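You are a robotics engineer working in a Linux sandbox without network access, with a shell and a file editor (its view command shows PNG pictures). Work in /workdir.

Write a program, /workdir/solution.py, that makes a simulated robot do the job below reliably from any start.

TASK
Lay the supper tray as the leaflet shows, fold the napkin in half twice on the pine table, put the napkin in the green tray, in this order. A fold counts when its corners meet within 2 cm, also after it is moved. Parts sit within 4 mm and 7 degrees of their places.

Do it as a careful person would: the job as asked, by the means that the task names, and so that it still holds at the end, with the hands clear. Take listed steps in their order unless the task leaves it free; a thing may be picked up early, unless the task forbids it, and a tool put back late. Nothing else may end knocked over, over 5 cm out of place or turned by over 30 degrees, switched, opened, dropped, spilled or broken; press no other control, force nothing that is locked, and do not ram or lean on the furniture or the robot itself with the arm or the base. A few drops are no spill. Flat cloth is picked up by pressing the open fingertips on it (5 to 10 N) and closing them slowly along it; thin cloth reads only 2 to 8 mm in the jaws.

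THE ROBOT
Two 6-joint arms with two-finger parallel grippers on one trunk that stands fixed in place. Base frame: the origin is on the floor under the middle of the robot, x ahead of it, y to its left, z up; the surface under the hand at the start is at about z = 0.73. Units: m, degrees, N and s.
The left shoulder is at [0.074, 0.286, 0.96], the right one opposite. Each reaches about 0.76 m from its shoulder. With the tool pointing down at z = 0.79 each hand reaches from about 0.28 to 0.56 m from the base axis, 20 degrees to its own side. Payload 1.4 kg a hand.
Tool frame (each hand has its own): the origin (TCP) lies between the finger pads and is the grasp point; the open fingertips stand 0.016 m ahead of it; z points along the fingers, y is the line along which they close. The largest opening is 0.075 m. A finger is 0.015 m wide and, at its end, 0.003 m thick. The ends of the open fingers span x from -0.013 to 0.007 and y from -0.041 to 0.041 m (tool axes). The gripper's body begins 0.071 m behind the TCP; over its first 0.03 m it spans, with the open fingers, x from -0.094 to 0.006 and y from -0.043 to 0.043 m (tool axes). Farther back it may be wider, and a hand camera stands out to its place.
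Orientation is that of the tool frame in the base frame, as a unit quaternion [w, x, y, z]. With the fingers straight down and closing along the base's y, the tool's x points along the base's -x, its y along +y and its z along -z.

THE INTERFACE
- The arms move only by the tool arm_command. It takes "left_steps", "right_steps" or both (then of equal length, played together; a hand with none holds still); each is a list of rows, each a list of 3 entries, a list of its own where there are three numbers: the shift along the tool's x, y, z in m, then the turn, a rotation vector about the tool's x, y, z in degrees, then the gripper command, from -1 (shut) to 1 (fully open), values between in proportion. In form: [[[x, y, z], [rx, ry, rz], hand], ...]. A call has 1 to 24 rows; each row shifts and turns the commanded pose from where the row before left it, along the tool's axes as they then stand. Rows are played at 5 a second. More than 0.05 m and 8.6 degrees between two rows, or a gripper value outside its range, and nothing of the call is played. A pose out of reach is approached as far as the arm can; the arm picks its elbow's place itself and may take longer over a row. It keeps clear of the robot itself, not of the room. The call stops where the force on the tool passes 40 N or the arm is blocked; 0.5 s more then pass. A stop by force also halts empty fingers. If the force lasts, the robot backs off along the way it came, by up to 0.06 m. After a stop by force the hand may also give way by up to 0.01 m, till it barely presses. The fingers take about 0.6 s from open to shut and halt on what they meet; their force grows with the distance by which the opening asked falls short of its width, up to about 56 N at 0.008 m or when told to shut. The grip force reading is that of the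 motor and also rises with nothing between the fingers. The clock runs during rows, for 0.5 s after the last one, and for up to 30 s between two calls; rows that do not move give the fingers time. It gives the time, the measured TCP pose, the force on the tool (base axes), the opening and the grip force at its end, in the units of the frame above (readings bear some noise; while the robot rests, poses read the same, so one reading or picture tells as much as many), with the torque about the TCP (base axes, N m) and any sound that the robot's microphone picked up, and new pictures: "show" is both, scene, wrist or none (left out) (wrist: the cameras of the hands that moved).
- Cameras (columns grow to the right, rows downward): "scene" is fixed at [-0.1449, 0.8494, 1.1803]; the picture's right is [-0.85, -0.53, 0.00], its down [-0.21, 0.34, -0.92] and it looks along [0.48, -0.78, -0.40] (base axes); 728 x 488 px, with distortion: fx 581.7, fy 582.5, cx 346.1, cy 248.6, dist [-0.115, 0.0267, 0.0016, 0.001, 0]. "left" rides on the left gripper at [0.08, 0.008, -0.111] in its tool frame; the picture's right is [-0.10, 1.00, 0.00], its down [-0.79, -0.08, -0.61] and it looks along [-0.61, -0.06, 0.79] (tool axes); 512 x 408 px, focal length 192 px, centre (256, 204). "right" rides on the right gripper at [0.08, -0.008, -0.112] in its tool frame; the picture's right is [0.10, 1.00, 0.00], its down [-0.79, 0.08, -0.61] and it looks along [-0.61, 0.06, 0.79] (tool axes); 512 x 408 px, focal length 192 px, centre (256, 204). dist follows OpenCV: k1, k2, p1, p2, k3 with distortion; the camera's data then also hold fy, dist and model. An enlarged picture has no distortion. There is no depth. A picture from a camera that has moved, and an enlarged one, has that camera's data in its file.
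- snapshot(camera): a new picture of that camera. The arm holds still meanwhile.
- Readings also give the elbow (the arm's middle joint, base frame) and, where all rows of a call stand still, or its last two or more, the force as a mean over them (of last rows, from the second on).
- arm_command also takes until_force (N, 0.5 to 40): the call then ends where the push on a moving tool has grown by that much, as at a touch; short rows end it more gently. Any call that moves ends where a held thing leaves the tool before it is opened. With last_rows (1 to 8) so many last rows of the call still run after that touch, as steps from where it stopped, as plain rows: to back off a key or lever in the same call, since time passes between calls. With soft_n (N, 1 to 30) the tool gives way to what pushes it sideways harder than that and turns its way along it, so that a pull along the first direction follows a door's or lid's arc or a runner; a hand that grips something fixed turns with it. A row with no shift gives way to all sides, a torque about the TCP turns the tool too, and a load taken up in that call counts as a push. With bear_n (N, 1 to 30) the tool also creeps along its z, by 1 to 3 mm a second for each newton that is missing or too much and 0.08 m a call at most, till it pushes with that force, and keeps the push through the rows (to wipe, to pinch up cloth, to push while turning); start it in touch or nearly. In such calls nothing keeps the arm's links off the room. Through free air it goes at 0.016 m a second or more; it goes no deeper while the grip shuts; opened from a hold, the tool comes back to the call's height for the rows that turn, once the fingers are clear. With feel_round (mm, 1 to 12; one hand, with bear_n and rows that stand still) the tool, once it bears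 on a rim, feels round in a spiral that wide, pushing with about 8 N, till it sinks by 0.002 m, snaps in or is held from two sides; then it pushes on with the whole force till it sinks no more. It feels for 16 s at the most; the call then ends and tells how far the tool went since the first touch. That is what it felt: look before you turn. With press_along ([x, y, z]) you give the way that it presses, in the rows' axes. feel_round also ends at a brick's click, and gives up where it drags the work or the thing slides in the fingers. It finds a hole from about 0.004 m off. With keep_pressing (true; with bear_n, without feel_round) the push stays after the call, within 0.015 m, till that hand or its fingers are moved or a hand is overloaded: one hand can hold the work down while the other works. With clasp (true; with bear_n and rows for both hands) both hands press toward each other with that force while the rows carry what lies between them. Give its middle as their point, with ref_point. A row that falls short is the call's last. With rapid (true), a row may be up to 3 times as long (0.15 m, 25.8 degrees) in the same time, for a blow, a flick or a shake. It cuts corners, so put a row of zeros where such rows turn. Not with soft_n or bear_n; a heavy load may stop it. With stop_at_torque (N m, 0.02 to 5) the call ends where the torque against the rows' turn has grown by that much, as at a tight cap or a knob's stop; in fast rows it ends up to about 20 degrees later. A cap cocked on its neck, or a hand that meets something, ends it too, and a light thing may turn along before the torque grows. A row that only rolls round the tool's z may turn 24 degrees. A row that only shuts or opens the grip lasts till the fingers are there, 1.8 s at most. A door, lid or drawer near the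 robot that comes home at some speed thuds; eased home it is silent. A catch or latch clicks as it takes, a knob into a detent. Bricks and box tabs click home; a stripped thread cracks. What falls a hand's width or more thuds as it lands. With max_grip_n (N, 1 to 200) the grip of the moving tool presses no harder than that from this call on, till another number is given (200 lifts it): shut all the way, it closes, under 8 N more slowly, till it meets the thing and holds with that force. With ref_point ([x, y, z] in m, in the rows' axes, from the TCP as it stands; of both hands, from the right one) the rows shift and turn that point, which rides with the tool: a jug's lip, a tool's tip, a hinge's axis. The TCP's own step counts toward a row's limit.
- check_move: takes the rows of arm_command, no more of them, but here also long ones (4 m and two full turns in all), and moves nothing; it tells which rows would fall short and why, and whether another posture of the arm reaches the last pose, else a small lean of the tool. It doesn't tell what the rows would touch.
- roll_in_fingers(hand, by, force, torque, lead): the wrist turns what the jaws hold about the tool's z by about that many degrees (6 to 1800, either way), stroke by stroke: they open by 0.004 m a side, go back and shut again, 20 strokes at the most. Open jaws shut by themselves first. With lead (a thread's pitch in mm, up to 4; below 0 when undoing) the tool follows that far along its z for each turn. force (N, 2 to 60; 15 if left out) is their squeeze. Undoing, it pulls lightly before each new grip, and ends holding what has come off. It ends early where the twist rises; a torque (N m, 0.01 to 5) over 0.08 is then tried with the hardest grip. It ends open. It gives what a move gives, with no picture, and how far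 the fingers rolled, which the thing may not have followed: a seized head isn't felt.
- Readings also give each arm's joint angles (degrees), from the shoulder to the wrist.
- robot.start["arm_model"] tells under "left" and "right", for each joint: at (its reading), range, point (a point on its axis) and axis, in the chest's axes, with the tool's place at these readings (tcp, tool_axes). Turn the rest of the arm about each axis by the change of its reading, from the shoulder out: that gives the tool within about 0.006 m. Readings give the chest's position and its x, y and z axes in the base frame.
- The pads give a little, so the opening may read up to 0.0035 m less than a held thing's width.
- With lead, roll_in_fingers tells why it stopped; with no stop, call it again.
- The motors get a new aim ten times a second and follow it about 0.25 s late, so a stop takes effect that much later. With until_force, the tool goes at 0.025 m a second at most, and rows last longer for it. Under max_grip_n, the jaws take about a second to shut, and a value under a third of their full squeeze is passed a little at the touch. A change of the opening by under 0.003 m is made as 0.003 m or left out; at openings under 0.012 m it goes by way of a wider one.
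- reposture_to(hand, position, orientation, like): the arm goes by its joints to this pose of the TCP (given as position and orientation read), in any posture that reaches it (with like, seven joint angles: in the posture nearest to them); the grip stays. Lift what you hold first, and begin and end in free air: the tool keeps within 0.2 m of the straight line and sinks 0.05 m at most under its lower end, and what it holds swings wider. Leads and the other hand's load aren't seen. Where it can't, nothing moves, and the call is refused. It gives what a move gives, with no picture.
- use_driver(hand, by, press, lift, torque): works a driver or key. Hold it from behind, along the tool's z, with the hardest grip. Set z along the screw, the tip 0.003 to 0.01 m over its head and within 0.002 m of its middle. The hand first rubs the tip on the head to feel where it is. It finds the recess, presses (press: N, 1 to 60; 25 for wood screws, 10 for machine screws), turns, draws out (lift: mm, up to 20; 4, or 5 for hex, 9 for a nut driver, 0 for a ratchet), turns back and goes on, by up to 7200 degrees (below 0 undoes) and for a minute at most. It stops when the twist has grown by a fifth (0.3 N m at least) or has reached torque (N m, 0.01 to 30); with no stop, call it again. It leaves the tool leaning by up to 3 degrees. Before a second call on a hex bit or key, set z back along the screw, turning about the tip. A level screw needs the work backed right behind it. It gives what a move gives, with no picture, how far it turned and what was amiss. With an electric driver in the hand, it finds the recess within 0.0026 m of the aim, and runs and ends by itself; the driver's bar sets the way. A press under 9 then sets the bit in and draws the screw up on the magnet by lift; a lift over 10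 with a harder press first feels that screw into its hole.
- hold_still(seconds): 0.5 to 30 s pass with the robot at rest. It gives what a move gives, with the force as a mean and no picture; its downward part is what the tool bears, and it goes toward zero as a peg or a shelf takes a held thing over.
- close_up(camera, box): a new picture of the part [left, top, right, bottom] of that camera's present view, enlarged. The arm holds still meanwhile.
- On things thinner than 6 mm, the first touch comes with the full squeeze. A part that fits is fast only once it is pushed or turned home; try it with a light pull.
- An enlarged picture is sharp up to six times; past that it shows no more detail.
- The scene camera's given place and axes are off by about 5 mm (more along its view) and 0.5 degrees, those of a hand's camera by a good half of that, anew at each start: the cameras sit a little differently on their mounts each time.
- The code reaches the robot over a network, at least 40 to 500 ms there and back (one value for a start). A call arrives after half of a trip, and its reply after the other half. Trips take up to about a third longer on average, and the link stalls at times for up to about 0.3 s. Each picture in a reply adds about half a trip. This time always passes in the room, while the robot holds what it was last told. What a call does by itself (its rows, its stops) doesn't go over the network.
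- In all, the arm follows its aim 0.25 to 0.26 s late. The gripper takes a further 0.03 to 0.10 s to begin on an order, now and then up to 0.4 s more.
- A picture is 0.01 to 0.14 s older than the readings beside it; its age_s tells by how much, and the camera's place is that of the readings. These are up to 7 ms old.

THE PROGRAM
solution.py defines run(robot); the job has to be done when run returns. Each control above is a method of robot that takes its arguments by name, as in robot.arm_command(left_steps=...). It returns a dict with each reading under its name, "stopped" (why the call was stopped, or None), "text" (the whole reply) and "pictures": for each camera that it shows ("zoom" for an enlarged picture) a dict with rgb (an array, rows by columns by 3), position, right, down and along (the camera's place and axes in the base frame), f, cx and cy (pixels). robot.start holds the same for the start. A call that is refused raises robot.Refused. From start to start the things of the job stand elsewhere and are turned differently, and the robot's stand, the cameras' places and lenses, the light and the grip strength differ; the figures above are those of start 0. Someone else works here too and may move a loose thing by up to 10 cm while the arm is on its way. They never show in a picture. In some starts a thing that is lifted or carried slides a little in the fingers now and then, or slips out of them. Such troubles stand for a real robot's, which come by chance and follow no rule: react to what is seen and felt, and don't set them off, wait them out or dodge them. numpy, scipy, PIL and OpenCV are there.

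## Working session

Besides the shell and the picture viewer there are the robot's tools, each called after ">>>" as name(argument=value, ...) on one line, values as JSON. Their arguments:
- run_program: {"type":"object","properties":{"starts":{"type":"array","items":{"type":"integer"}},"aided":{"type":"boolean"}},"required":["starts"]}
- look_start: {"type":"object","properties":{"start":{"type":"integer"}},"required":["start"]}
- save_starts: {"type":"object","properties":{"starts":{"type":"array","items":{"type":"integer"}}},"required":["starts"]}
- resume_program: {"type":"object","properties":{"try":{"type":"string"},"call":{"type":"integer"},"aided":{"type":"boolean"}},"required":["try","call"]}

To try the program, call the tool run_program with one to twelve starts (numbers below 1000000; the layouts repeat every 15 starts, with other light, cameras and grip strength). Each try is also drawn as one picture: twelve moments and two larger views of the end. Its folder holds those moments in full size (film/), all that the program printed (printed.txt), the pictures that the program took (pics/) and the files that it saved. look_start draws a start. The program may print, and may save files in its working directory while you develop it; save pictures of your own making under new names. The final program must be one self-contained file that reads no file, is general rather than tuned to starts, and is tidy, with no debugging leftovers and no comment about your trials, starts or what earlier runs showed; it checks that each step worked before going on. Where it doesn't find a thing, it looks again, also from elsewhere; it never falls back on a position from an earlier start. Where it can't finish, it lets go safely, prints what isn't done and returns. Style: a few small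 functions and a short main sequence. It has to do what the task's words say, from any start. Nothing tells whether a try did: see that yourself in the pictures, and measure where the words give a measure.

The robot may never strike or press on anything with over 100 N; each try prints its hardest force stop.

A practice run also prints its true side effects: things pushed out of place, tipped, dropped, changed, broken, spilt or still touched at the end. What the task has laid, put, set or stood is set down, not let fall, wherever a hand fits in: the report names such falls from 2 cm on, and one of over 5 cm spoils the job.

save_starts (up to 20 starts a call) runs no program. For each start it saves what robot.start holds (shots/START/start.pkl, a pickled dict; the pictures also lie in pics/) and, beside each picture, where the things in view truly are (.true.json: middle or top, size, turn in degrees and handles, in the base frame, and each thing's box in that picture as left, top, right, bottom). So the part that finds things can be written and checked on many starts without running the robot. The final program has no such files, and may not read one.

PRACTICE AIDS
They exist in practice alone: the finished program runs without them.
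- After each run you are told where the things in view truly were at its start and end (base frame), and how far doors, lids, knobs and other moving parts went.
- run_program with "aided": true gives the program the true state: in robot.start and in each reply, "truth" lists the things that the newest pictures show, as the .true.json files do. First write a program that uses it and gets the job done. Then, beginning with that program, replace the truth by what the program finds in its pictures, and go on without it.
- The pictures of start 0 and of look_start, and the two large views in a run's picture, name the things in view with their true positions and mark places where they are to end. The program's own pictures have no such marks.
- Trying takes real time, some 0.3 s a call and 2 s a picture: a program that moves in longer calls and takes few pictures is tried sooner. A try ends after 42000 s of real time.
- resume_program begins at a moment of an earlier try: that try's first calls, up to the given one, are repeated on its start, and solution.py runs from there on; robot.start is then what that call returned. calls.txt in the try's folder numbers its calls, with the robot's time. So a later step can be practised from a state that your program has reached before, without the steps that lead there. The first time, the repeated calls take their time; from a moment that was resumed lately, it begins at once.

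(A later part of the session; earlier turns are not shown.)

```bash
cd /workdir/src; cat h_touch.py i_napkin.py
```

```text
# ---------------------------------------------------------------- touching the cloth

STIFFNESS = np.array([80, 80, 80, 11, 10, 10])    # of the joints, in N m for each radian


def tip(arm):
    return apply(arm.tool(), (0, 0, TIP))


def bearing(arm, target, force, torque=0.0):
    """The command under which the fingertips, held up at this pose, press straight down with that force."""
    joints = arm.joints_for(target)[0]
    jacobian = arm.chain.forward(joints + arm.estimate.get(arm.hand)[:6])[1]
    torques = jacobian.T @ np.r_[-force * UP, torque + np.cross(TIP * target[:3, 2], -force * UP)]
    return arm.chain.forward(joints + torques / STIFFNESS)[0]


def stroke(plans, **options):
    """Lead each arm through its rows of (pose, opening, downward force)."""
    for arm, plan in plans.items():
        for target, _, _ in plan:
            arm.check_reach(target)
    for arm, plan in plans.items():
        arm.load = max(arm.load, *(force for _, _, force in plan))
    reply = play({arm: [(bearing(arm, target, force), opening) for target, opening, force in plan]
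                  for arm, plan in plans.items()}, **options)
    if reply["stopped"]:
        raise Failed(f"a stroke was stopped: {reply['stopped']}")
    for arm, plan in plans.items():
        arm.load = plan[-1][2]
    return reply


def feel_height(arm, height):
    """Take in that the fingertips rest this high above the table."""
    def residuals(mean):
        return (apply(arm.tool(mean=mean), (0, 0, TIP))[2:] - TABLE - height) / 0.0006
    arm.estimate.update(residuals, [arm.hand, arm.slack], 12)


def ease_of(arm, target, opening):
    """1 where the joints and the hand's body have room to spare at this pose, 0 or less where they have none."""
    hand = hand_points(opening)
    body = apply(target, hand[hand[:, 2] < -0.03])
    gap = min(clearance(arm.estimate, body), box_gaps(arm.estimate, body, BOXES).min(), body[:, 2].min() - TABLE)
    return min(arm.room(target) / 22, gap / 0.01, 1)


def easiest(arm, choices, opening):
    """Of these choices of fingertip points and tool axes, the first that is reached about as easily as any."""
    merits = []
    for points, axes in choices:
        merits.append(min(ease_of(arm, tips_at(point, axes), opening) for point in points))
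        if merits[-1] == 1:
            break
    TRACE("reaching", arm.hand, i := int(np.argmax(np.array(merits) >= 0.75 * max(merits))), round(merits[i], 2))  # DEV
    if max(merits) < 0.1:
        raise Failed("the napkin is out of reach")
    return next(choice for choice, merit in zip(choices, merits) if merit >= 0.75 * max(merits))


def reaching(arm, points, choices, opening):
    """Which of these tool axes suit all the points."""
    return easiest(arm, [(points, axes) for axes in choices], opening)[1]


def hover(targets, opening):
    """Bring the hands above these poses; what each sees from there."""
    roomy = all(arm.room(shifted(target, 0.07 * UP)) > 0 for arm, target in targets.items())
    reply = move({arm: [shifted(target, height * UP) for height in [0.07] * roomy + [HOVER]]
                  for arm, target in targets.items()}, opening=opening, show="wrist")
    return {arm: look(arm, reply) for arm in targets}


def press(targets, force):
    """Set the fingertips down at these poses and let them bear on the table."""
    above = {arm: shifted(target, 0.022 * UP) for arm, target in targets.items()}
    for _ in range(3):
        move({arm: [above[arm]] for arm in targets}, step=0.02, max_grip_n=200)
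        TRACE("NOTE above", *[np.round(difference(above[arm], arm.tool())[:3] * 1e3) for arm in targets])  # DEV
        if max(np.linalg.norm(difference(arm.tool(), above[arm])[:3]) for arm in targets) < 0.009:
            break
    else:
        raise Failed("a hand does not follow its commands")
    stages = list(zip((0.012, 0.005, 0, 0, 0, 0), np.array([0, 0, 0, 1, 2, 3]) * force / 3))
    stroke({arm: [(shifted(target, height * UP), arm.asked, load) for height, load in stages]
            for arm, target in targets.items()})
    TRACE("drift", "press", targets)  # DEV


def ease_off(targets, *heights):
    """Take the load off the fingertips, which press at these poses, and raise them."""
    TRACE("drift", "ease", targets)  # DEV
    stroke({arm: [(target, arm.asked, arm.load / 2)]
            + [(shifted(target, height * UP), arm.asked, 0) for height in (0, *heights)]
            for arm, target in targets.items()})


def shut(arms, height, **options):
    """Shut the jaws on the gathered cloth, with the fingertips clear of the table so that they draw no more in."""
    if max(abs(tip(arm)[2] - TABLE - height) for arm in arms) > 0.0015:
        steer({arm: shifted(arm.tool(), (TABLE + height - tip(arm)[2]) * UP) for arm in arms})
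    reply = grip(arms, 0.0, 3, **options)
    TRACE("HELD", [round(a.opening * 1e3, 1) for a in arms], [float(round((tip(a)[2] - TABLE) * 1e3, 1)) for a in arms])  # DEV
    return reply


def check_held(arms):
    if min(arm.opening for arm in arms) < 0.0004:
        raise Failed("the napkin is not in the fingers")


# ---------------------------------------------------------------- spreading the napkin

# The napkin's corners in its own frame: far left, near left, near right, far right.
SQUARE = np.pad(rectangle(1, 1), ((0, 0), (0, 1)))


def cloth_points(masks, frame):
    """The points that the napkin covers, in a frame that lies on it or near it."""
    blue = ndimage.binary_opening(masks["cloth"])
    patches = ndimage.label(ndimage.binary_dilation(blue, iterations=5))[0]
    nearness = np.exp(-np.sum((GRID[blue] - frame[:2, 3]) ** 2, axis=1) / 0.25 ** 2) * (masks["blue"][blue] + 0.25)
    if nearness.sum() < 100:
        raise Failed("the napkin is not in sight")
    weights = np.bincount(patches[blue], nearness)
    blue &= (weights > 0.3 * weights.max())[patches]
    striped = ndimage.binary_dilation(blue, np.ones((1, 9))) & (masks["cloth"] | masks["white"])
    return (GRID[striped] - frame[:2, 3]) @ frame[:2, :2]


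def expect_napkin(arms, near):
    arms[0].estimate.reset("napkin", near, [0.1] * 3)


def find_napkin(arms):
    """The napkin's corners, and which of them lie clear of other things."""
    estimate, masks, corners = arms[0].estimate, overview(arms), []
    near = flat_pose(*estimate.get("napkin")[:2])
    near = near @ flat_pose(0, 0, 0, (cv2.minAreaRect(np.float32(cloth_points(masks, near)))[2] + 45) % 90 - 45)
    points = np.pad(cloth_points(masks, near), ((0, 0), (0, 1)))
    for way in SQUARE:
        around = points[np.linalg.norm(points - points[np.argmax(points @ way)], axis=1) < 0.025]
        corners.append(way * ((way * around).max(axis=0) + 0.0015))    # blur rounds the corner off
    corners = apply(near, corners)
    clear = box_gaps(estimate, corners + 0.01 * UP, ["green tray", "stand"]) > 0.003
    TRACE("corners", corners, clear)  # DEV
    return corners, clear


def frame_of(corners, model, weights=(1, 1, 1, 1)):
    """The level frame in which the model's corners come nearest to these."""
    middles = [np.average(points, axis=0, weights=weights) for points in (corners, model)]
    seen, own = ((points - middle) @ (1, 1j, 0) for points, middle in zip((corners, model), middles))
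    return flat_pose(*middles[0], np.angle(np.sum(weights * seen * own.conj()), deg=True)) @ pose(-middles[1])


def free_place(estimate, half, gaps, wish, strain):
    """The frame near the wish where a rectangle keeps these gaps with least strain; how much it beats the wish."""
    def cost(middles, yaw):
        total = 0.002 * np.sum((middles - wish[:2, 3]) ** 2, axis=1) + strain(middles, yaw)
        for name in gaps.keys() & estimate.slots.keys():
            other = estimate.where(name)
            axes = np.c_[flat_pose(0, 0, 0, yaw)[:2, :2], other[:2, :2]]
            apart = np.abs((middles - other[:2, 3]) @ axes) - np.abs(axes.T @ axes) @ np.r_[half, BOXES[name].half]
            total += np.maximum(gaps[name] - apart.max(axis=1), 0) ** 2 + 9 * np.minimum(apart.max(axis=1), 0) ** 2
        return np.sqrt(total.min()), *middles[total.argmin()], yaw

    nearby = GRID[np.abs(GRID - wish[:2, 3]).max(axis=2) < 0.15]
    least, x, y, yaw = min(cost(nearby, yaw) for yaw in range(-20, 26))
    return flat_pose(x, y, TABLE, yaw), cost(wish[None, :2, 3], yaw_of(wish[:3, 0]))[0] - least


def pull(ways):
    """Press each hand's fingertips on the cloth and draw it along one of that hand's ways, from begin to end."""
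    starts, shifts, force = {}, {}, 5
    for arm, own in ways.items():
        choices = [([begin, end, begin + HOVER * UP, end + HOVER * UP],
                    pointing(yaw_of(end - arm.chain.points[0]) + arm.side * aside, tilt))
                   for begin, end in own for aside in (0, 30) for tilt in (15, 5, 25, 35, 45)]
        (begin, end, *_), axes = easiest(arm, choices, 0.014)
        # The soft joints trail by some millimetres.
        starts[arm], shifts[arm] = tips_at(begin + CLOTH * UP, axes), end - begin + 0.007 * unit(end - begin)
    shares = np.linspace(0, 1, 3 + int(max(map(np.linalg.norm, shifts.values())) / 0.008))[1:]
    hover(starts, 0.014)
    press(starts, force)
    # Going ahead before going aside clears the tray's corner.
    stroke({arm: [(shifted(starts[arm], shift * share ** np.array([0.8, 1.5, 1])), arm.asked, force)
                  for share in shares] for arm, shift in shifts.items()})
    ease_off({arm: shifted(starts[arm], shift) for arm, shift in shifts.items()}, 0.008, 0.025, HOVER)


def stretch(arms, corners, place, pair):
    """Draw a left and a right corner of the napkin to where they belong when it lies flat in this place."""
    ways = {}
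    for arm, i in zip(arms, pair):
        shift = apply(place, SQUARE[i] * NAPKIN / 2) - corners[i]
        spots = [corners[i] - place[:3, :3] @ (SQUARE[i] * (inset, 0.028, 0)) for inset in (0.028, 0.05, 0.075, 0.11)]
        ways[arm] = [(spot, spot + share * shift) for share in (1, 0.6) for spot in spots]
    pull(ways)


def slide(arms, frame, place):
    """Draw the flat napkin from one place to the other."""
    ahead = (place - frame)[0, 3] > -0.005
    pull({arm: [(apply(frame, (x, y, 0)), apply(place, (x, y, 0)))
                for x in ((0.06, 0.09, 0.03, 0) if ahead else (-0.04, 0)) for y in sides]
          for arm, sides in zip(arms, ((0.09, 0.06), (-0.13,)))})


def free_corner(arm, corner):
    """Free a corner that is caught in the green tray's wall: pinch it short, and lever the fingers against the rim."""
    foot, wide, hardest, freed = pose(corner, arm.estimate.where("green tray")[:3, :3]), 0.052, 0.0, False

    def beside_wall(gap, opening, lean=-3):    # this lean puts the load on the finger that gathers
        return foot @ finger_at(np.array([0.014, -gap, CLOTH]), leaned(pointing(0, 10), -LEFT, lean), LEFT, opening)

    hover({arm: beside_wall(0.015, wide)}, wide)
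    press({arm: beside_wall(0.015, wide)}, 7)
    stroke({arm: [(beside_wall(0.011, width), width, 7 if width > 0.01 else 2)
                  for width in [*np.linspace(wide, 0.016, 8)[1:], 0.008, 0, 0]]})
    TRACE("NOTE corner", arm.opening)  # DEV
    TRACE("tips", arm)  # DEV
    for torque in np.clip(np.arange(0, 3.6, 0.2), 0.7, 3):
        lean, gap = -np.degrees(np.arcsin(arm.tool()[:3, 2] @ foot[:3, 1])), (corner - tip(arm)) @ foot[:3, 1]
        if lean > 63 or not holding(arm):
            break
        levering = bearing(arm, beside_wall(gap, 0, lean + 3), 10, -torque * foot[:3, 0])
        reply = play({arm: [(levering, 0.0)] * 2}, rapid=True)
        felt = reply[arm.hand + "_wrist_torque"] @ foot[:3, 0]
        hardest, freed = max(hardest, felt), felt < hardest - 0.35
        TRACE("NOTE lever", torque, round(lean, 1), arm.opening, round(gap * 1e3), round(felt, 2), round((tip(arm)[2] - TABLE) * 1e3), reply['left_force'], reply['stopped'])  # DEV
        if reply["stopped"] or freed:
            break
    arm.load = 0.0
    move({arm: [shifted(arm.tool(), (0, -0.022 if freed else -0.004, 0.008))]})
    grip([arm], 0.016)
    move({arm: [shifted(beside_wall(0.06, 0), HOVER * UP)]})
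    TRACE("tips", arm)  # DEV
    TRACE("caught")  # DEV


def spread_napkin(arms, rucked=False):
    """Draw the napkin flat and clear of the other things; its frame."""
    def strain(middles, yaw):
        return (0.0009 * yaw) ** 2 + 0.4 * np.maximum(middles[:, 0] - 0.552, 0) ** 2

    estimate, model, corners = arms[0].estimate, SQUARE * NAPKIN / 2, np.zeros((4, 3))
    gaps = {"green tray": 0.018, "tray": 0.002, "stand": 0.006, "leaflet": 0.012}
    for pulls in range(10):
        before, (corners, clear) = corners, find_napkin(arms)
        frame = frame_of(corners, model, clear + 0.05)
        place, gain = free_place(estimate, model[0, :2], gaps, frame, strain)
        touching = box_gaps(estimate, corners, ["green tray"]) < 0.003
        caught = touching & (np.linalg.norm(corners - before, axis=1) < 0.006)
        slack, *pair = max((clear[i] * clear[j] * (np.linalg.norm(model[i] - model[j])
                                                   - np.linalg.norm(corners[i] - corners[j])), i, j)
                           for i, j in itertools.product((0, 1), (2, 3)))
        TRACE("NOTE spread", np.round(difference(frame, place)[[0, 1, 5]] * [1e3, 1e3, 57.3]), "gain", round(gain * 1e3), "slack", round(slack * 1e3), pair, "caught" * int(caught.any()))  # DEV
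        if caught.any():
            free_corner(arms[0], corners[caught][0])
        elif slack > 0.013 + 0.002 * pulls or (rucked and not pulls):
            stretch(arms, corners, place, pair)
        elif gain > 0.01 + 0.001 * pulls or touching.any():
            slide(arms, frame, place)
        else:
            return frame
        if touching.any():    # a caught corner drags the tray along
            estimate.put("green tray", estimate.where("green tray"), ON_TABLE)
    raise Failed("the napkin does not come to lie flat and free")
```

```bash
cd /workdir/src; cat j_folding.py k_main.py
```

```text
# ---------------------------------------------------------------- folding the napkin

def extent(values):
    if len(values) < 10:
        raise Failed("the napkin's edge is not in sight")
    return np.quantile(values, (0.002, 0.998))


def ends_of(view, frame, height=0.0):
    """Where the napkin begins and ends along this frame's y axis."""
    x, y = cloth_points(from_above(view, TABLE + height), frame).T
    TRACE("NOTE ends", np.round(extent(y[np.abs(x) < 0.02]) * 1e3))  # DEV
    return extent(y[np.abs(x) < 0.02])


def end_of_strip(view, frame, side):
    """How far the middle of the strip's left (1) or right (-1) end lies from this frame's origin."""
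    x, y = cloth_points(from_above(view), frame).T
    edge = extent(y[np.abs(x) < 0.02])[int(side > 0)]
    hem = extent(x[np.abs(y - edge + side * 0.025) < 0.01])[1]
    TRACE("NOTE end", round((hem - NAPKIN / 4) * 1e3), round(edge * 1e3))  # DEV
    return np.array([np.clip(hem - NAPKIN / 4, -0.015, 0.015), edge, 0])


def side_of(view, frame):
    """Of the napkin's side at this frame's origin: where it begins and ends along x, and where it lies along y."""
    x, y = cloth_points(from_above(view), frame).T
    outward = y * view.arm.side
    near, far = extent(x[(outward < -0.02) & (outward > -0.06)])
    TRACE("side", view.arm.hand, round(near * 1e3), round(far * 1e3))  # DEV
    return near, far, view.arm.side * extent(outward[np.abs(x) < 0.03])[1]


def from_side(arm, frame, spot, opening):
    """The tool's pose at this spot when it faces the napkin's side as squarely as the arm's reach allows."""
    for yaw in (90, 83, 76):
        with contextlib.suppress(Failed):
            choices = [frame[:3, :3] @ pointing(-arm.side * yaw, tilt) for tilt in range(5, 41, 5)]
            return tips_at(spot, reaching(arm, [spot, spot + HOVER * UP], choices, opening))
    raise Failed("the napkin is out of reach")


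def pinch_fold_line(arms, frame):
    """Pinch up a ridge across the napkin's middle, one hand at each side; the hands' axes."""
    wide, narrow, force, inset, ridge = 0.049, 0.018, 9, 0.016, 0.021
    sides = {arm: frame @ pose((0, arm.side * NAPKIN / 2, 0)) for arm in arms}
    targets = {arm: from_side(arm, frame, apply(sides[arm], (0, -arm.side * inset, CLOTH)), wide) for arm in arms}
    rucked = {}
    for arm, view in hover(targets, wide).items():
        near, far, edge = side_of(view, sides[arm])
        if abs(edge) > 0.025 or abs(near + far) > 0.06:
            spread_napkin(arms, True)
            raise Failed("the napkin's side is not where it was seen")
        spot = apply(sides[arm], ((near + far) / 2, edge - arm.side * inset, CLOTH))
        targets[arm] = from_side(arm, frame, spot, wide)
        if not -0.012 < far - near - NAPKIN < 0.016:
            rucked[arm] = targets[arm]
    if rucked:
        smooth(rucked)
        spread_napkin(arms, True)
        raise Failed("the napkin does not lie flat under the hands")
    press(targets, force)
    for arm in arms:
        feel_height(arm, CLOTH)
    rub(targets, narrow)
    TRACE("napkin", "gathered")  # DEV
    ease_off(targets, 0.005, 0.011)
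    reply = shut(arms, 0.009, show="wrist")
    TRACE("napkin", "pinched")  # DEV
    beyond = [side_of(look(arm, reply), pose(tip(arm) + arm.side * inset * frame[:3, 1], frame[:3, :3]))[1]
              for arm in arms]
    if np.ptp([*beyond, NAPKIN / 2 - ridge]) > 0.0095 or not all(0.0004 < arm.opening < 0.004 for arm in arms):
        smooth(targets)
        raise Failed("the fingers do not hold the napkin's middle line")
    return {arm: frame[:3, :3].T @ targets[arm][:3, :3] for arm in arms}


def rub(targets, opening):
    """Slowly close or open the fingers while they press at these poses."""
    stroke({arm: [(target, width, arm.load) for width in np.linspace(arm.asked, opening, 7)[1:]]
            for arm, target in targets.items()})


def smooth(targets):
    """Draw a ridge flat by opening the fingers while they press on either side of it."""
    grip(list(targets), 0.032)
    press(targets, 9)
    rub(targets, WIDE)
    TRACE("napkin", "smoothed")  # DEV
    ease_off(targets, 0.01, 0.03, HOVER)


def place_for_strip(arm):
    """Where the napkin is to lie after its first fold: beyond the tray, its left end in easy reach of this arm."""
    def strain(middles, yaw):
        wrist = middles + (apply(flat_pose(0, 0, 0, yaw), (-0.085, 0.14, 0)) - arm.chain.points[0])[:2]
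        too_far = np.maximum(np.linalg.norm(wrist, axis=1) - 0.455, 0)
        return (0.0004 * yaw) ** 2 + 0.015 * (middles[:, 1] - wish[1, 3]) ** 2 + 0.013 * too_far ** 2

    gaps = {"green tray": 0.05, "tray": 0.022, "stand": 0.025, "leaflet": 0.005}
    wish = flat_pose(arm.estimate.get("tray")[0] + 0.22, -0.125)
    return free_place(arm.estimate, (0.1, NAPKIN / 2), gaps, wish, strain)[0]


def fold_across(arms):
    """The first fold: lift the napkin by its middle line and lay it down with both halves trailing."""
    estimate, frame, place = arms[0].estimate, spread_napkin(arms), place_for_strip(arms[1])
    TRACE("NOTE strip", np.round(place[:2, 3] - [estimate.get("tray")[0], 0], 3), round(yaw_of(place[:3, 0])))  # DEV
    axes = pinch_fold_line(arms, frame)
    half = np.linalg.norm(tip(arms[0]) - tip(arms[1])) / 2 + 0.001
    hem = apply(place, np.linspace((0.1, -half, 0.005), (0.1, half, 0.005), 9))
    run = np.clip(min(box_gaps(estimate, hem + 0.05 * UP, ["leaflet"]).min() - 0.045,
                      0.66 - np.linalg.norm((hem[0] - arms[1].chain.points[0])[:2])), 0, 0.04)
    TRACE("NOTE strip", "run", round(run * 1e3))  # DEV

    def station(arm, base, x, height, lean):
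        point = apply(base, (x, arm.side * half, height))
        leans = sorted(range(0, 61, 5), key=lambda other: abs(other - lean))
        return tips_at(point, reaching(arm, [point], [base[:3, :3] @ leaned(axes[arm], AHEAD, a) for a in leans], 0))

    move({arm: [shifted(arm.tool(), 0.04 * UP), station(arm, frame, 0, 0.175, 10),
                station(arm, place, 0.1 + run, 0.17, 40)] for arm in arms}, step=0.02)
    check_held(arms)
    # On this arc the cloth stays taut, so its hems trail and can't buckle under.
    way = [(0.095 + run, 0.15, 40), (0.0, 0.128, 40), (-0.052, 0.085, 35), (-0.078, 0.035, 25), (-0.09, 0.012, 25)]
    move({arm: [station(arm, place, *stop) for stop in way] for arm in arms}, step=0.02)
    check_held(arms)
    move({arm: [shifted(arm.tool(), (-0.002, 0, 0.004))] for arm in arms}, opening=0.016)
    move({arm: [shifted(arm.tool(), by) for by in ((-0.006, 0, 0.025), (0, 0, 0.075))] for arm in arms}, step=0.015)
    expect_napkin(arms, place[:3, 3])


def scoop_end(arm, end):
    """Gather both layers at this frame's origin: one finger holds them down, the other sweeps in from the table.

    It tells the hand's axes, and how far beyond the strip's middle line the hand holds.
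    """
    wide, narrow, force, depth = 0.052, 0.022, 6, 0.044
    axes = reaching(arm, [apply(end, (0, -0.02, height)) for height in (0, HOVER)],
                    [end[:3, :3] @ pointing(0, tilt) for tilt in range(20, 36, 2)], wide)

    def sweep(opening):
        rolled = leaned(axes, -end[:3, 1], np.degrees(step / opening))
        return finger_at(apply(end, (0, -depth, 2 * CLOTH)), rolled, -end[:3, 1], opening)

    # A thin hold means that the cloth slid away under the inner finger, so that finger is then set lower.
    for step, thinnest, straight_hem in ((0.002, 0.00205, 1), (0.001, 0.0018, 0), (0.0014, 0.0014, 0)):
        end = end @ pose(end_of_strip(hover({arm: sweep(wide)}, wide)[arm], end, 1) * (straight_hem, 1, 1))
        press({arm: sweep(wide)}, force)
        feel_height(arm, CLOTH)
        TRACE("tips", arm)  # DEV
        stroke({arm: [(sweep(opening), opening, force) for opening in np.linspace(wide, narrow, 8)[1:]]})
        ease_off({arm: advanced(arm.tool(), 0.3 * difference(arm.tool(), sweep(narrow)))}, 0.004, 0.008)
        TRACE("tips", arm)  # DEV
        shut([arm], 0.007)
        TRACE("tips", arm)  # DEV
        TRACE("picture0", arm)  # DEV
        TRACE("napkin", "scooped")  # DEV
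        if thinnest < arm.opening < 0.004:
            return axes, (tip(arm) - end[:3, 3]) @ end[:3, 0]
        grip([arm], narrow, 2)
        move({arm: [shifted(arm.tool(), HOVER * UP)]}, step=0.012)
    raise Failed("the fingers do not hold the two layers neatly")


def find_folded(arms, shares, within):
    """The frame of the napkin, which should be folded to these shares of its depth and width."""
    corners, model = find_napkin(arms)[0], SQUARE * (*shares, 0) * NAPKIN / 2
    frame = frame_of(corners, model)
    if np.linalg.norm(corners - apply(frame, model), axis=1).max() > within:
        raise Failed("the napkin's corners do not meet")
    return frame


def crease(arm, edge, spots, yaw, opening):
    """Press the fold at this frame's origin flat, with the fingertips at these spots."""
    def target(x, y):
        point = apply(edge, (x, y, 3 * CLOTH))
        choices = [edge[:3, :3] @ pointing(yaw, tilt) for tilt in (10, 15, 20, 25, 30, 35, 5)]
        return {arm: tips_at(point, reaching(arm, [point, point + HOVER * UP], choices, opening))}

    edge = edge @ pose(ends_of(hover(target(0, -0.02), opening)[arm], edge, 0.008)[1] * LEFT)
    for spot in spots:
        move({arm: [shifted(target(*spot)[arm], 0.04 * UP)]})
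        press(target(*spot), 8)
        ease_off(target(*spot), 0.01, 0.025, 0.04)


def stripe_gaps(view, end):
    """Where along this frame's x axis the stripe next to the napkin's open end is covered or bent."""
    x, y = ((GRID[from_above(view, TABLE + 4 * CLOTH)["white"]] - end[:2, 3]) @ end[:2, :2]).T
    bins, lines = np.linspace(-0.06, 0.06, 16), []
    for skew in np.arange(-0.25, 0.26, 0.05):
        cells = np.histogram2d(x, y - skew * x, (bins, np.linspace(0.018, 0.066, 13)))[0]
        lines += list((cells[:, 1:] + cells[:, :-1]).T > 0)
    return bins[1:][~max(lines, key=np.sum)] - 0.004


def lay_wings(arm, end):
    """Where a corner of the top layer stays turned back, hook a finger under it and tip it over; the end's frame."""
    arc = np.array([(0.03, 0.105, 0.06), (0.03, 0.105, 0.011), (0.04, 0.062, 0.01), (0.045, 0.055, 0.022),
                    (0.047, 0.04, 0.029), (0.05, 0.02, 0.022), (0.05, 0.005, 0.012), (0.05, -0.02, 0.011),
                    (0.05, -0.02, 0.06)])
    choices = [leaned(pointing(0, tilt), -LEFT, lean) for lean in (20, 10, 0) for tilt in (20, 15, 25, 30, 10, 35, 5)]
    side = 0
    for _ in range(4):
        above = apply(end, (0, 0.04, 0.04))
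        axes = reaching(arm, [above + HOVER * UP], [end[:3, :3] @ pointing(0, tilt) for tilt in (20, 25, 30)], 0.016)
        view = look(arm, move({arm: [tips_at(above + HOVER * UP, axes)]}, opening=0.016, show="wrist"))
        end = end @ pose(ends_of(view, end)[0] * LEFT)
        gaps = stripe_gaps(view, end)
        TRACE("NOTE gaps", np.round(gaps * 1e3))  # DEV
        TRACE("napkin", "wings")  # DEV
        if not len(gaps):
            break
        side = -side if side and np.ptp(gaps) > 0.06 else np.copysign(1, gaps.mean())
        points = apply(end, arc * (side, 1, 1))
        axes = reaching(arm, points, [end[:3, :3] @ choice for choice in choices], 0)
        way = [tips_at(point, axes) for point in points]
        move({arm: way[:1]}, opening=0.0)
        move({arm: way[1:2]}, step=0.012)
        steer({arm: way[1]})
        move({arm: way[2:]}, step=0.008)
    return end


def fold_along(arms):
    """The second fold: roll the strip's left end over to its right end, low above the cloth, and stroke it out."""
    left, right = arms
    strip = find_folded(arms, (0.48, 1), 0.02)
    TRACE("napkin", "FOLD1")  # DEV
    move({left: [lookout(0.3, 0.2, 1.02, -10, 15)]})
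    # Left round, the first fold is a stiff tube that would wind up instead of bending over.
    crease(right, strip @ flat_pose(-0.24 * NAPKIN, 0.08, 0, 90), [(x, -0.012) for x in (-0.05, -0.03, 0.03, 0.05)], -90, 0.04)
    TRACE("napkin", "pressed")  # DEV
    axes, beyond = scoop_end(right, strip @ pose(NAPKIN / 2 * LEFT))
    end = strip @ pose(-NAPKIN / 2 * LEFT)
    last = reaching(right, [apply(end, (0, y, 0.01)) for y in (-0.02, 0.04)],
                    [end[:3, :3] @ pointing(0, tilt) for tilt in (20, 25, 30, 15)], 0.016)

    def station(y, height):
        point, share = apply(end, (beyond + 0.003, y, height)), np.interp(y, (0.12, 0.25), (1, 0))
        return tips_at(point, reaching(right, [point], [turn(share * turn_of(last @ axes.T)) @ axes], 0))

    way = [(0.279, 0.034), (0.244, 0.052), (0.14, 0.052), (0.08, 0.045)]
    for stops in (way, way[-1:], way[-1:]):
        reply = move({right: [station(*stop) for stop in stops]}, step=0.012, show="wrist")
        check_held([right])
        slid = end_of_strip(look(right, reply), end, -1)
        end = end @ pose(slid)
        if slid[1] > -0.012:
            break
    move({right: [station(0.047, 0.045), station(0.035, 0.018)]}, step=0.012)
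    TRACE("napkin", "down")  # DEV
    move({right: [station(0.033, 0.013)]}, step=0.006, opening=0.016)
    move({right: [station(-0.0225, 0.011), station(-0.0225, 0.06)]}, step=0.012)
    expect_napkin(arms, apply(lay_wings(right, end), (0, NAPKIN / 4, 0)))
    TRACE("scene", apply(end, (0, 0.08, 0)), 0.14)  # DEV


def take_by_fold(arm, edge):
    """Slide one finger under the fold at this frame's origin and shut the other on it; the hand's tilt."""
    wide, lift, outward = 0.04, 0.027, edge[:3, 1]
    axes = reaching(arm, [apply(edge, (0, y, z)) for y, z in ((-0.03, 0.02), (0, 0.02), (0, 0.02 + HOVER))],
                    [edge[:3, :3] @ leaned(pointing(0, tilt), -LEFT, lean)
                     for lean in (58, 52, 45) for tilt in np.arange(5, 41, 2.5)], wide)

    def below(y, height=0.002, opening=wide, flatter=0):
        return finger_at(apply(edge, (0, y, height)), leaned(axes, -outward, flatter), outward, opening)

    more = next((more for more in (8, 4) if ease_of(arm, below(-0.008, lift, 0, more), 0) > 0.7), 0)
    TRACE("NOTE more", more)  # DEV
    # A thin hold has only the outer layer. A fold that has no overhang gets one when its foot is pushed in.
    for depth, thinnest in ((0.019, 0.00185), (0.029, 0.0016), (0.036, 0.001)):
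        fold = ends_of(hover({arm: below(0.012)}, wide)[arm], edge, 0.008)[1]
        if abs(fold) > 0.03:
            raise Failed("the fold is not where it was seen")
        press({arm: below(fold + 0.01)}, 2.5)
        felt = (arm.tool() - below(0))[2, 3]
        stroke({arm: [(below(fold + y, felt + 0.002), wide, 0.3) for y in np.linspace(0.01, -depth - 0.003, 6)]})
        TRACE("drift", "under", {arm: below(fold - depth, felt + 0.002)})  # DEV
        TRACE("tips", arm)  # DEV
        # The better the jaws are in line with the cloth, the less they roll its outer layer round the fold.
        rows = [(0.008, wide, more / 2)] + [(lift - 0.3 * width, width, more) for width in np.linspace(wide, 0, 7)]
        stroke({arm: [(below(fold - depth, felt + height, width, flatter), width, 0) for height, width, flatter in rows]})
        TRACE("tips", arm)  # DEV
        TRACE("HELD", round(arm.opening * 1e3, 1))  # DEV
        TRACE("napkin", "held")  # DEV
        if arm.opening > thinnest:
            return np.degrees(np.arcsin(edge[:3, 0] @ axes[:, 2]))
        grip([arm], wide, 2)
        move({arm: [below(fold + 0.015, felt + lift)]}, step=0.015)
    raise Failed("the fingers do not get hold of the fold")


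def draw_into_tray(arm, tilt):
    """Draw the napkin over the green tray's rim, its open end trailing, and lay it down inside."""
    green = arm.estimate.where("green tray")

    def station(y, height, lean):
        for ahead, back, raised in itertools.product((0, 0.01, 0.025), range(0, 41, 8), (0, 12, 24)):
            axes = green[:3, :3] @ leaned(pointing(0, tilt - back), -LEFT, lean - raised)
            target = tips_at(apply(green, (ahead, y, height)), axes)
            if ease_of(arm, target, 0.016) > 0.6 and allowed(arm, [shifted(target, -0.005 * AHEAD)], arm.asked):
                TRACE("station", ahead, back, raised)  # DEV
                return target
        raise Failed("the green tray is out of reach")

    move({arm: [shifted(arm.tool(), (0, 0.02, 0.03))]}, step=0.012)
    for stop in [(-0.17, 0.075, 42), (-0.07, 0.065, 42), (0, 0.055, 42), (0.066, 0.04, 30), (0.07, 0.025, 25)]:
        move({arm: [station(*stop)]}, step=0.016)
        check_held([arm])
    TRACE("scene", tip(arm) - (0, 0.06, 0.02), 0.17)  # DEV
    TRACE("napkin", "carried")  # DEV
    grip([arm], 0.016, 2)
    for stop in [(0.1, 0.07, 25), (0.08, 0.13, 12)]:
        move({arm: [station(*stop)]}, step=0.02)


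def put_away(arms):
    """Crease the napkin's last fold, take it there and put it in the green tray."""
    left, right = arms
    edge = find_folded(arms, (0.48, 0.51), 0.027) @ pose(NAPKIN / 4 * LEFT)
    TRACE("napkin", "FOLD2")  # DEV
    crease(right, edge, [(x, -0.02) for x in (0.04, -0.04, 0)], 0, 0.014)    # so that it can't roll when it is gripped
    TRACE("napkin", "creased")  # DEV
    if np.linalg.norm((edge[:3, 3] - left.chain.points[0])[:2]) > 0.655:    # too far for the left hand
        spot = apply(edge, (0, -0.025, 2 * CLOTH))
        pull({right: [(spot, spot + 0.06 * edge[:3, 1])]})
        edge = edge @ pose(0.06 * LEFT)
        TRACE("napkin", "drawn")  # DEV
    move({right: [shifted(right.tool(), (-0.035, 0, 0.065)), lookout(0.33, -0.33, 0.95, 20, 5)]})
    TRACE("scene", edge[:3, 3], 0.12)  # DEV
    draw_into_tray(left, take_by_fold(left, edge))
    inside = np.abs(cloth_points(overview(arms), left.estimate.where("green tray"))).max(axis=1) < GREEN_HALF + 0.01
    TRACE("NOTE inside", round(inside.mean(), 3), len(inside))  # DEV
    TRACE("scene", left.estimate.get("green tray")[:3], 0.14)  # DEV
    TRACE("napkin", "TRAY")  # DEV
    if inside.mean() < 0.95:
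        raise Failed("the napkin is not inside the green tray")


# ---------------------------------------------------------------- the job

def leave_cloth(arms):
    """Open the fingers and raise the hands that are near the table."""
    rows = {}
    for arm in arms:
        if tip(arm)[2] < CLEAR:
            arm.load, eased = 0.0, advanced(arm.aim, difference(arm.aim, arm.reading) / 2)
            rows[arm] = [(eased, arm.asked)] + [(shifted(arm.reading, height * UP), max(arm.asked, 0.02))
                                                for height in (0.003, 0.006, 0.02, 0.04, 0.06)]
    if rows:
        play(rows)


def attempt(step, arms):
    """Do a step with the napkin, and try again if it fails."""
    for tries_left in reversed(range(6)):
        try:
            return step(arms)
        except Failed as trouble:
            leave_cloth(arms)
            if not tries_left:
                raise
            print(f"Trying again: {trouble}")


def lay_tray(arms):
    left, right = arms
    move({left: [lookout(0.33, 0.4, 0.93, 0)]})
    search(right, list(VESSELS))
    for name in VESSELS:
        lay(right, name, seen=True)
    travel(right, shifted(right.tool(), HOVER * UP), WIDE)
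    expect_napkin(arms, sum(left.estimate.get(name)[:3] for name in TRAYS) / 2 + 0.12 * AHEAD)
    attempt(spread_napkin, arms)    # it may cover a chopstick
    move({left: [shifted(left.tool(), 0.05 * LEFT), lookout(0.33, 0.4, 0.93, 0)]})
    for name in STICKS:
        lay(right, name)
    for tries in range(6):
        square_sticks(right)
        wrong = misplaced(right, min(0.0034 + 0.0002 * tries, 0.004))
        TRACE("final", right)  # DEV
        if not wrong:
            return
        for name in wrong:
            if tries % 3 == 2 or not in_place(right.estimate, name, 0.0034, across=0.5):
                lay(right, name, seen=True)
    raise Failed(f"the {wrong[0]} is not in its place")


def run(robot):
    estimate = Estimate()
    arms = [Arm(robot, hand, estimate) for hand in HANDS]
    TRACE("arms", arms)  # DEV
    undone = ["laying the tray", "the first fold", "the second fold", "putting the napkin in the green tray"]
    try:
        survey(arms)
        lay_tray(arms)
        for step in (fold_across, fold_along, put_away):
            undone.pop(0)
            attempt(step, arms)
    except (Failed, robot.Refused) as trouble:
        print(f"Not done: {', '.join(undone)} ({trouble})")
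        for arm in arms:
            with contextlib.suppress(robot.Refused):
                let_go(arm)
```

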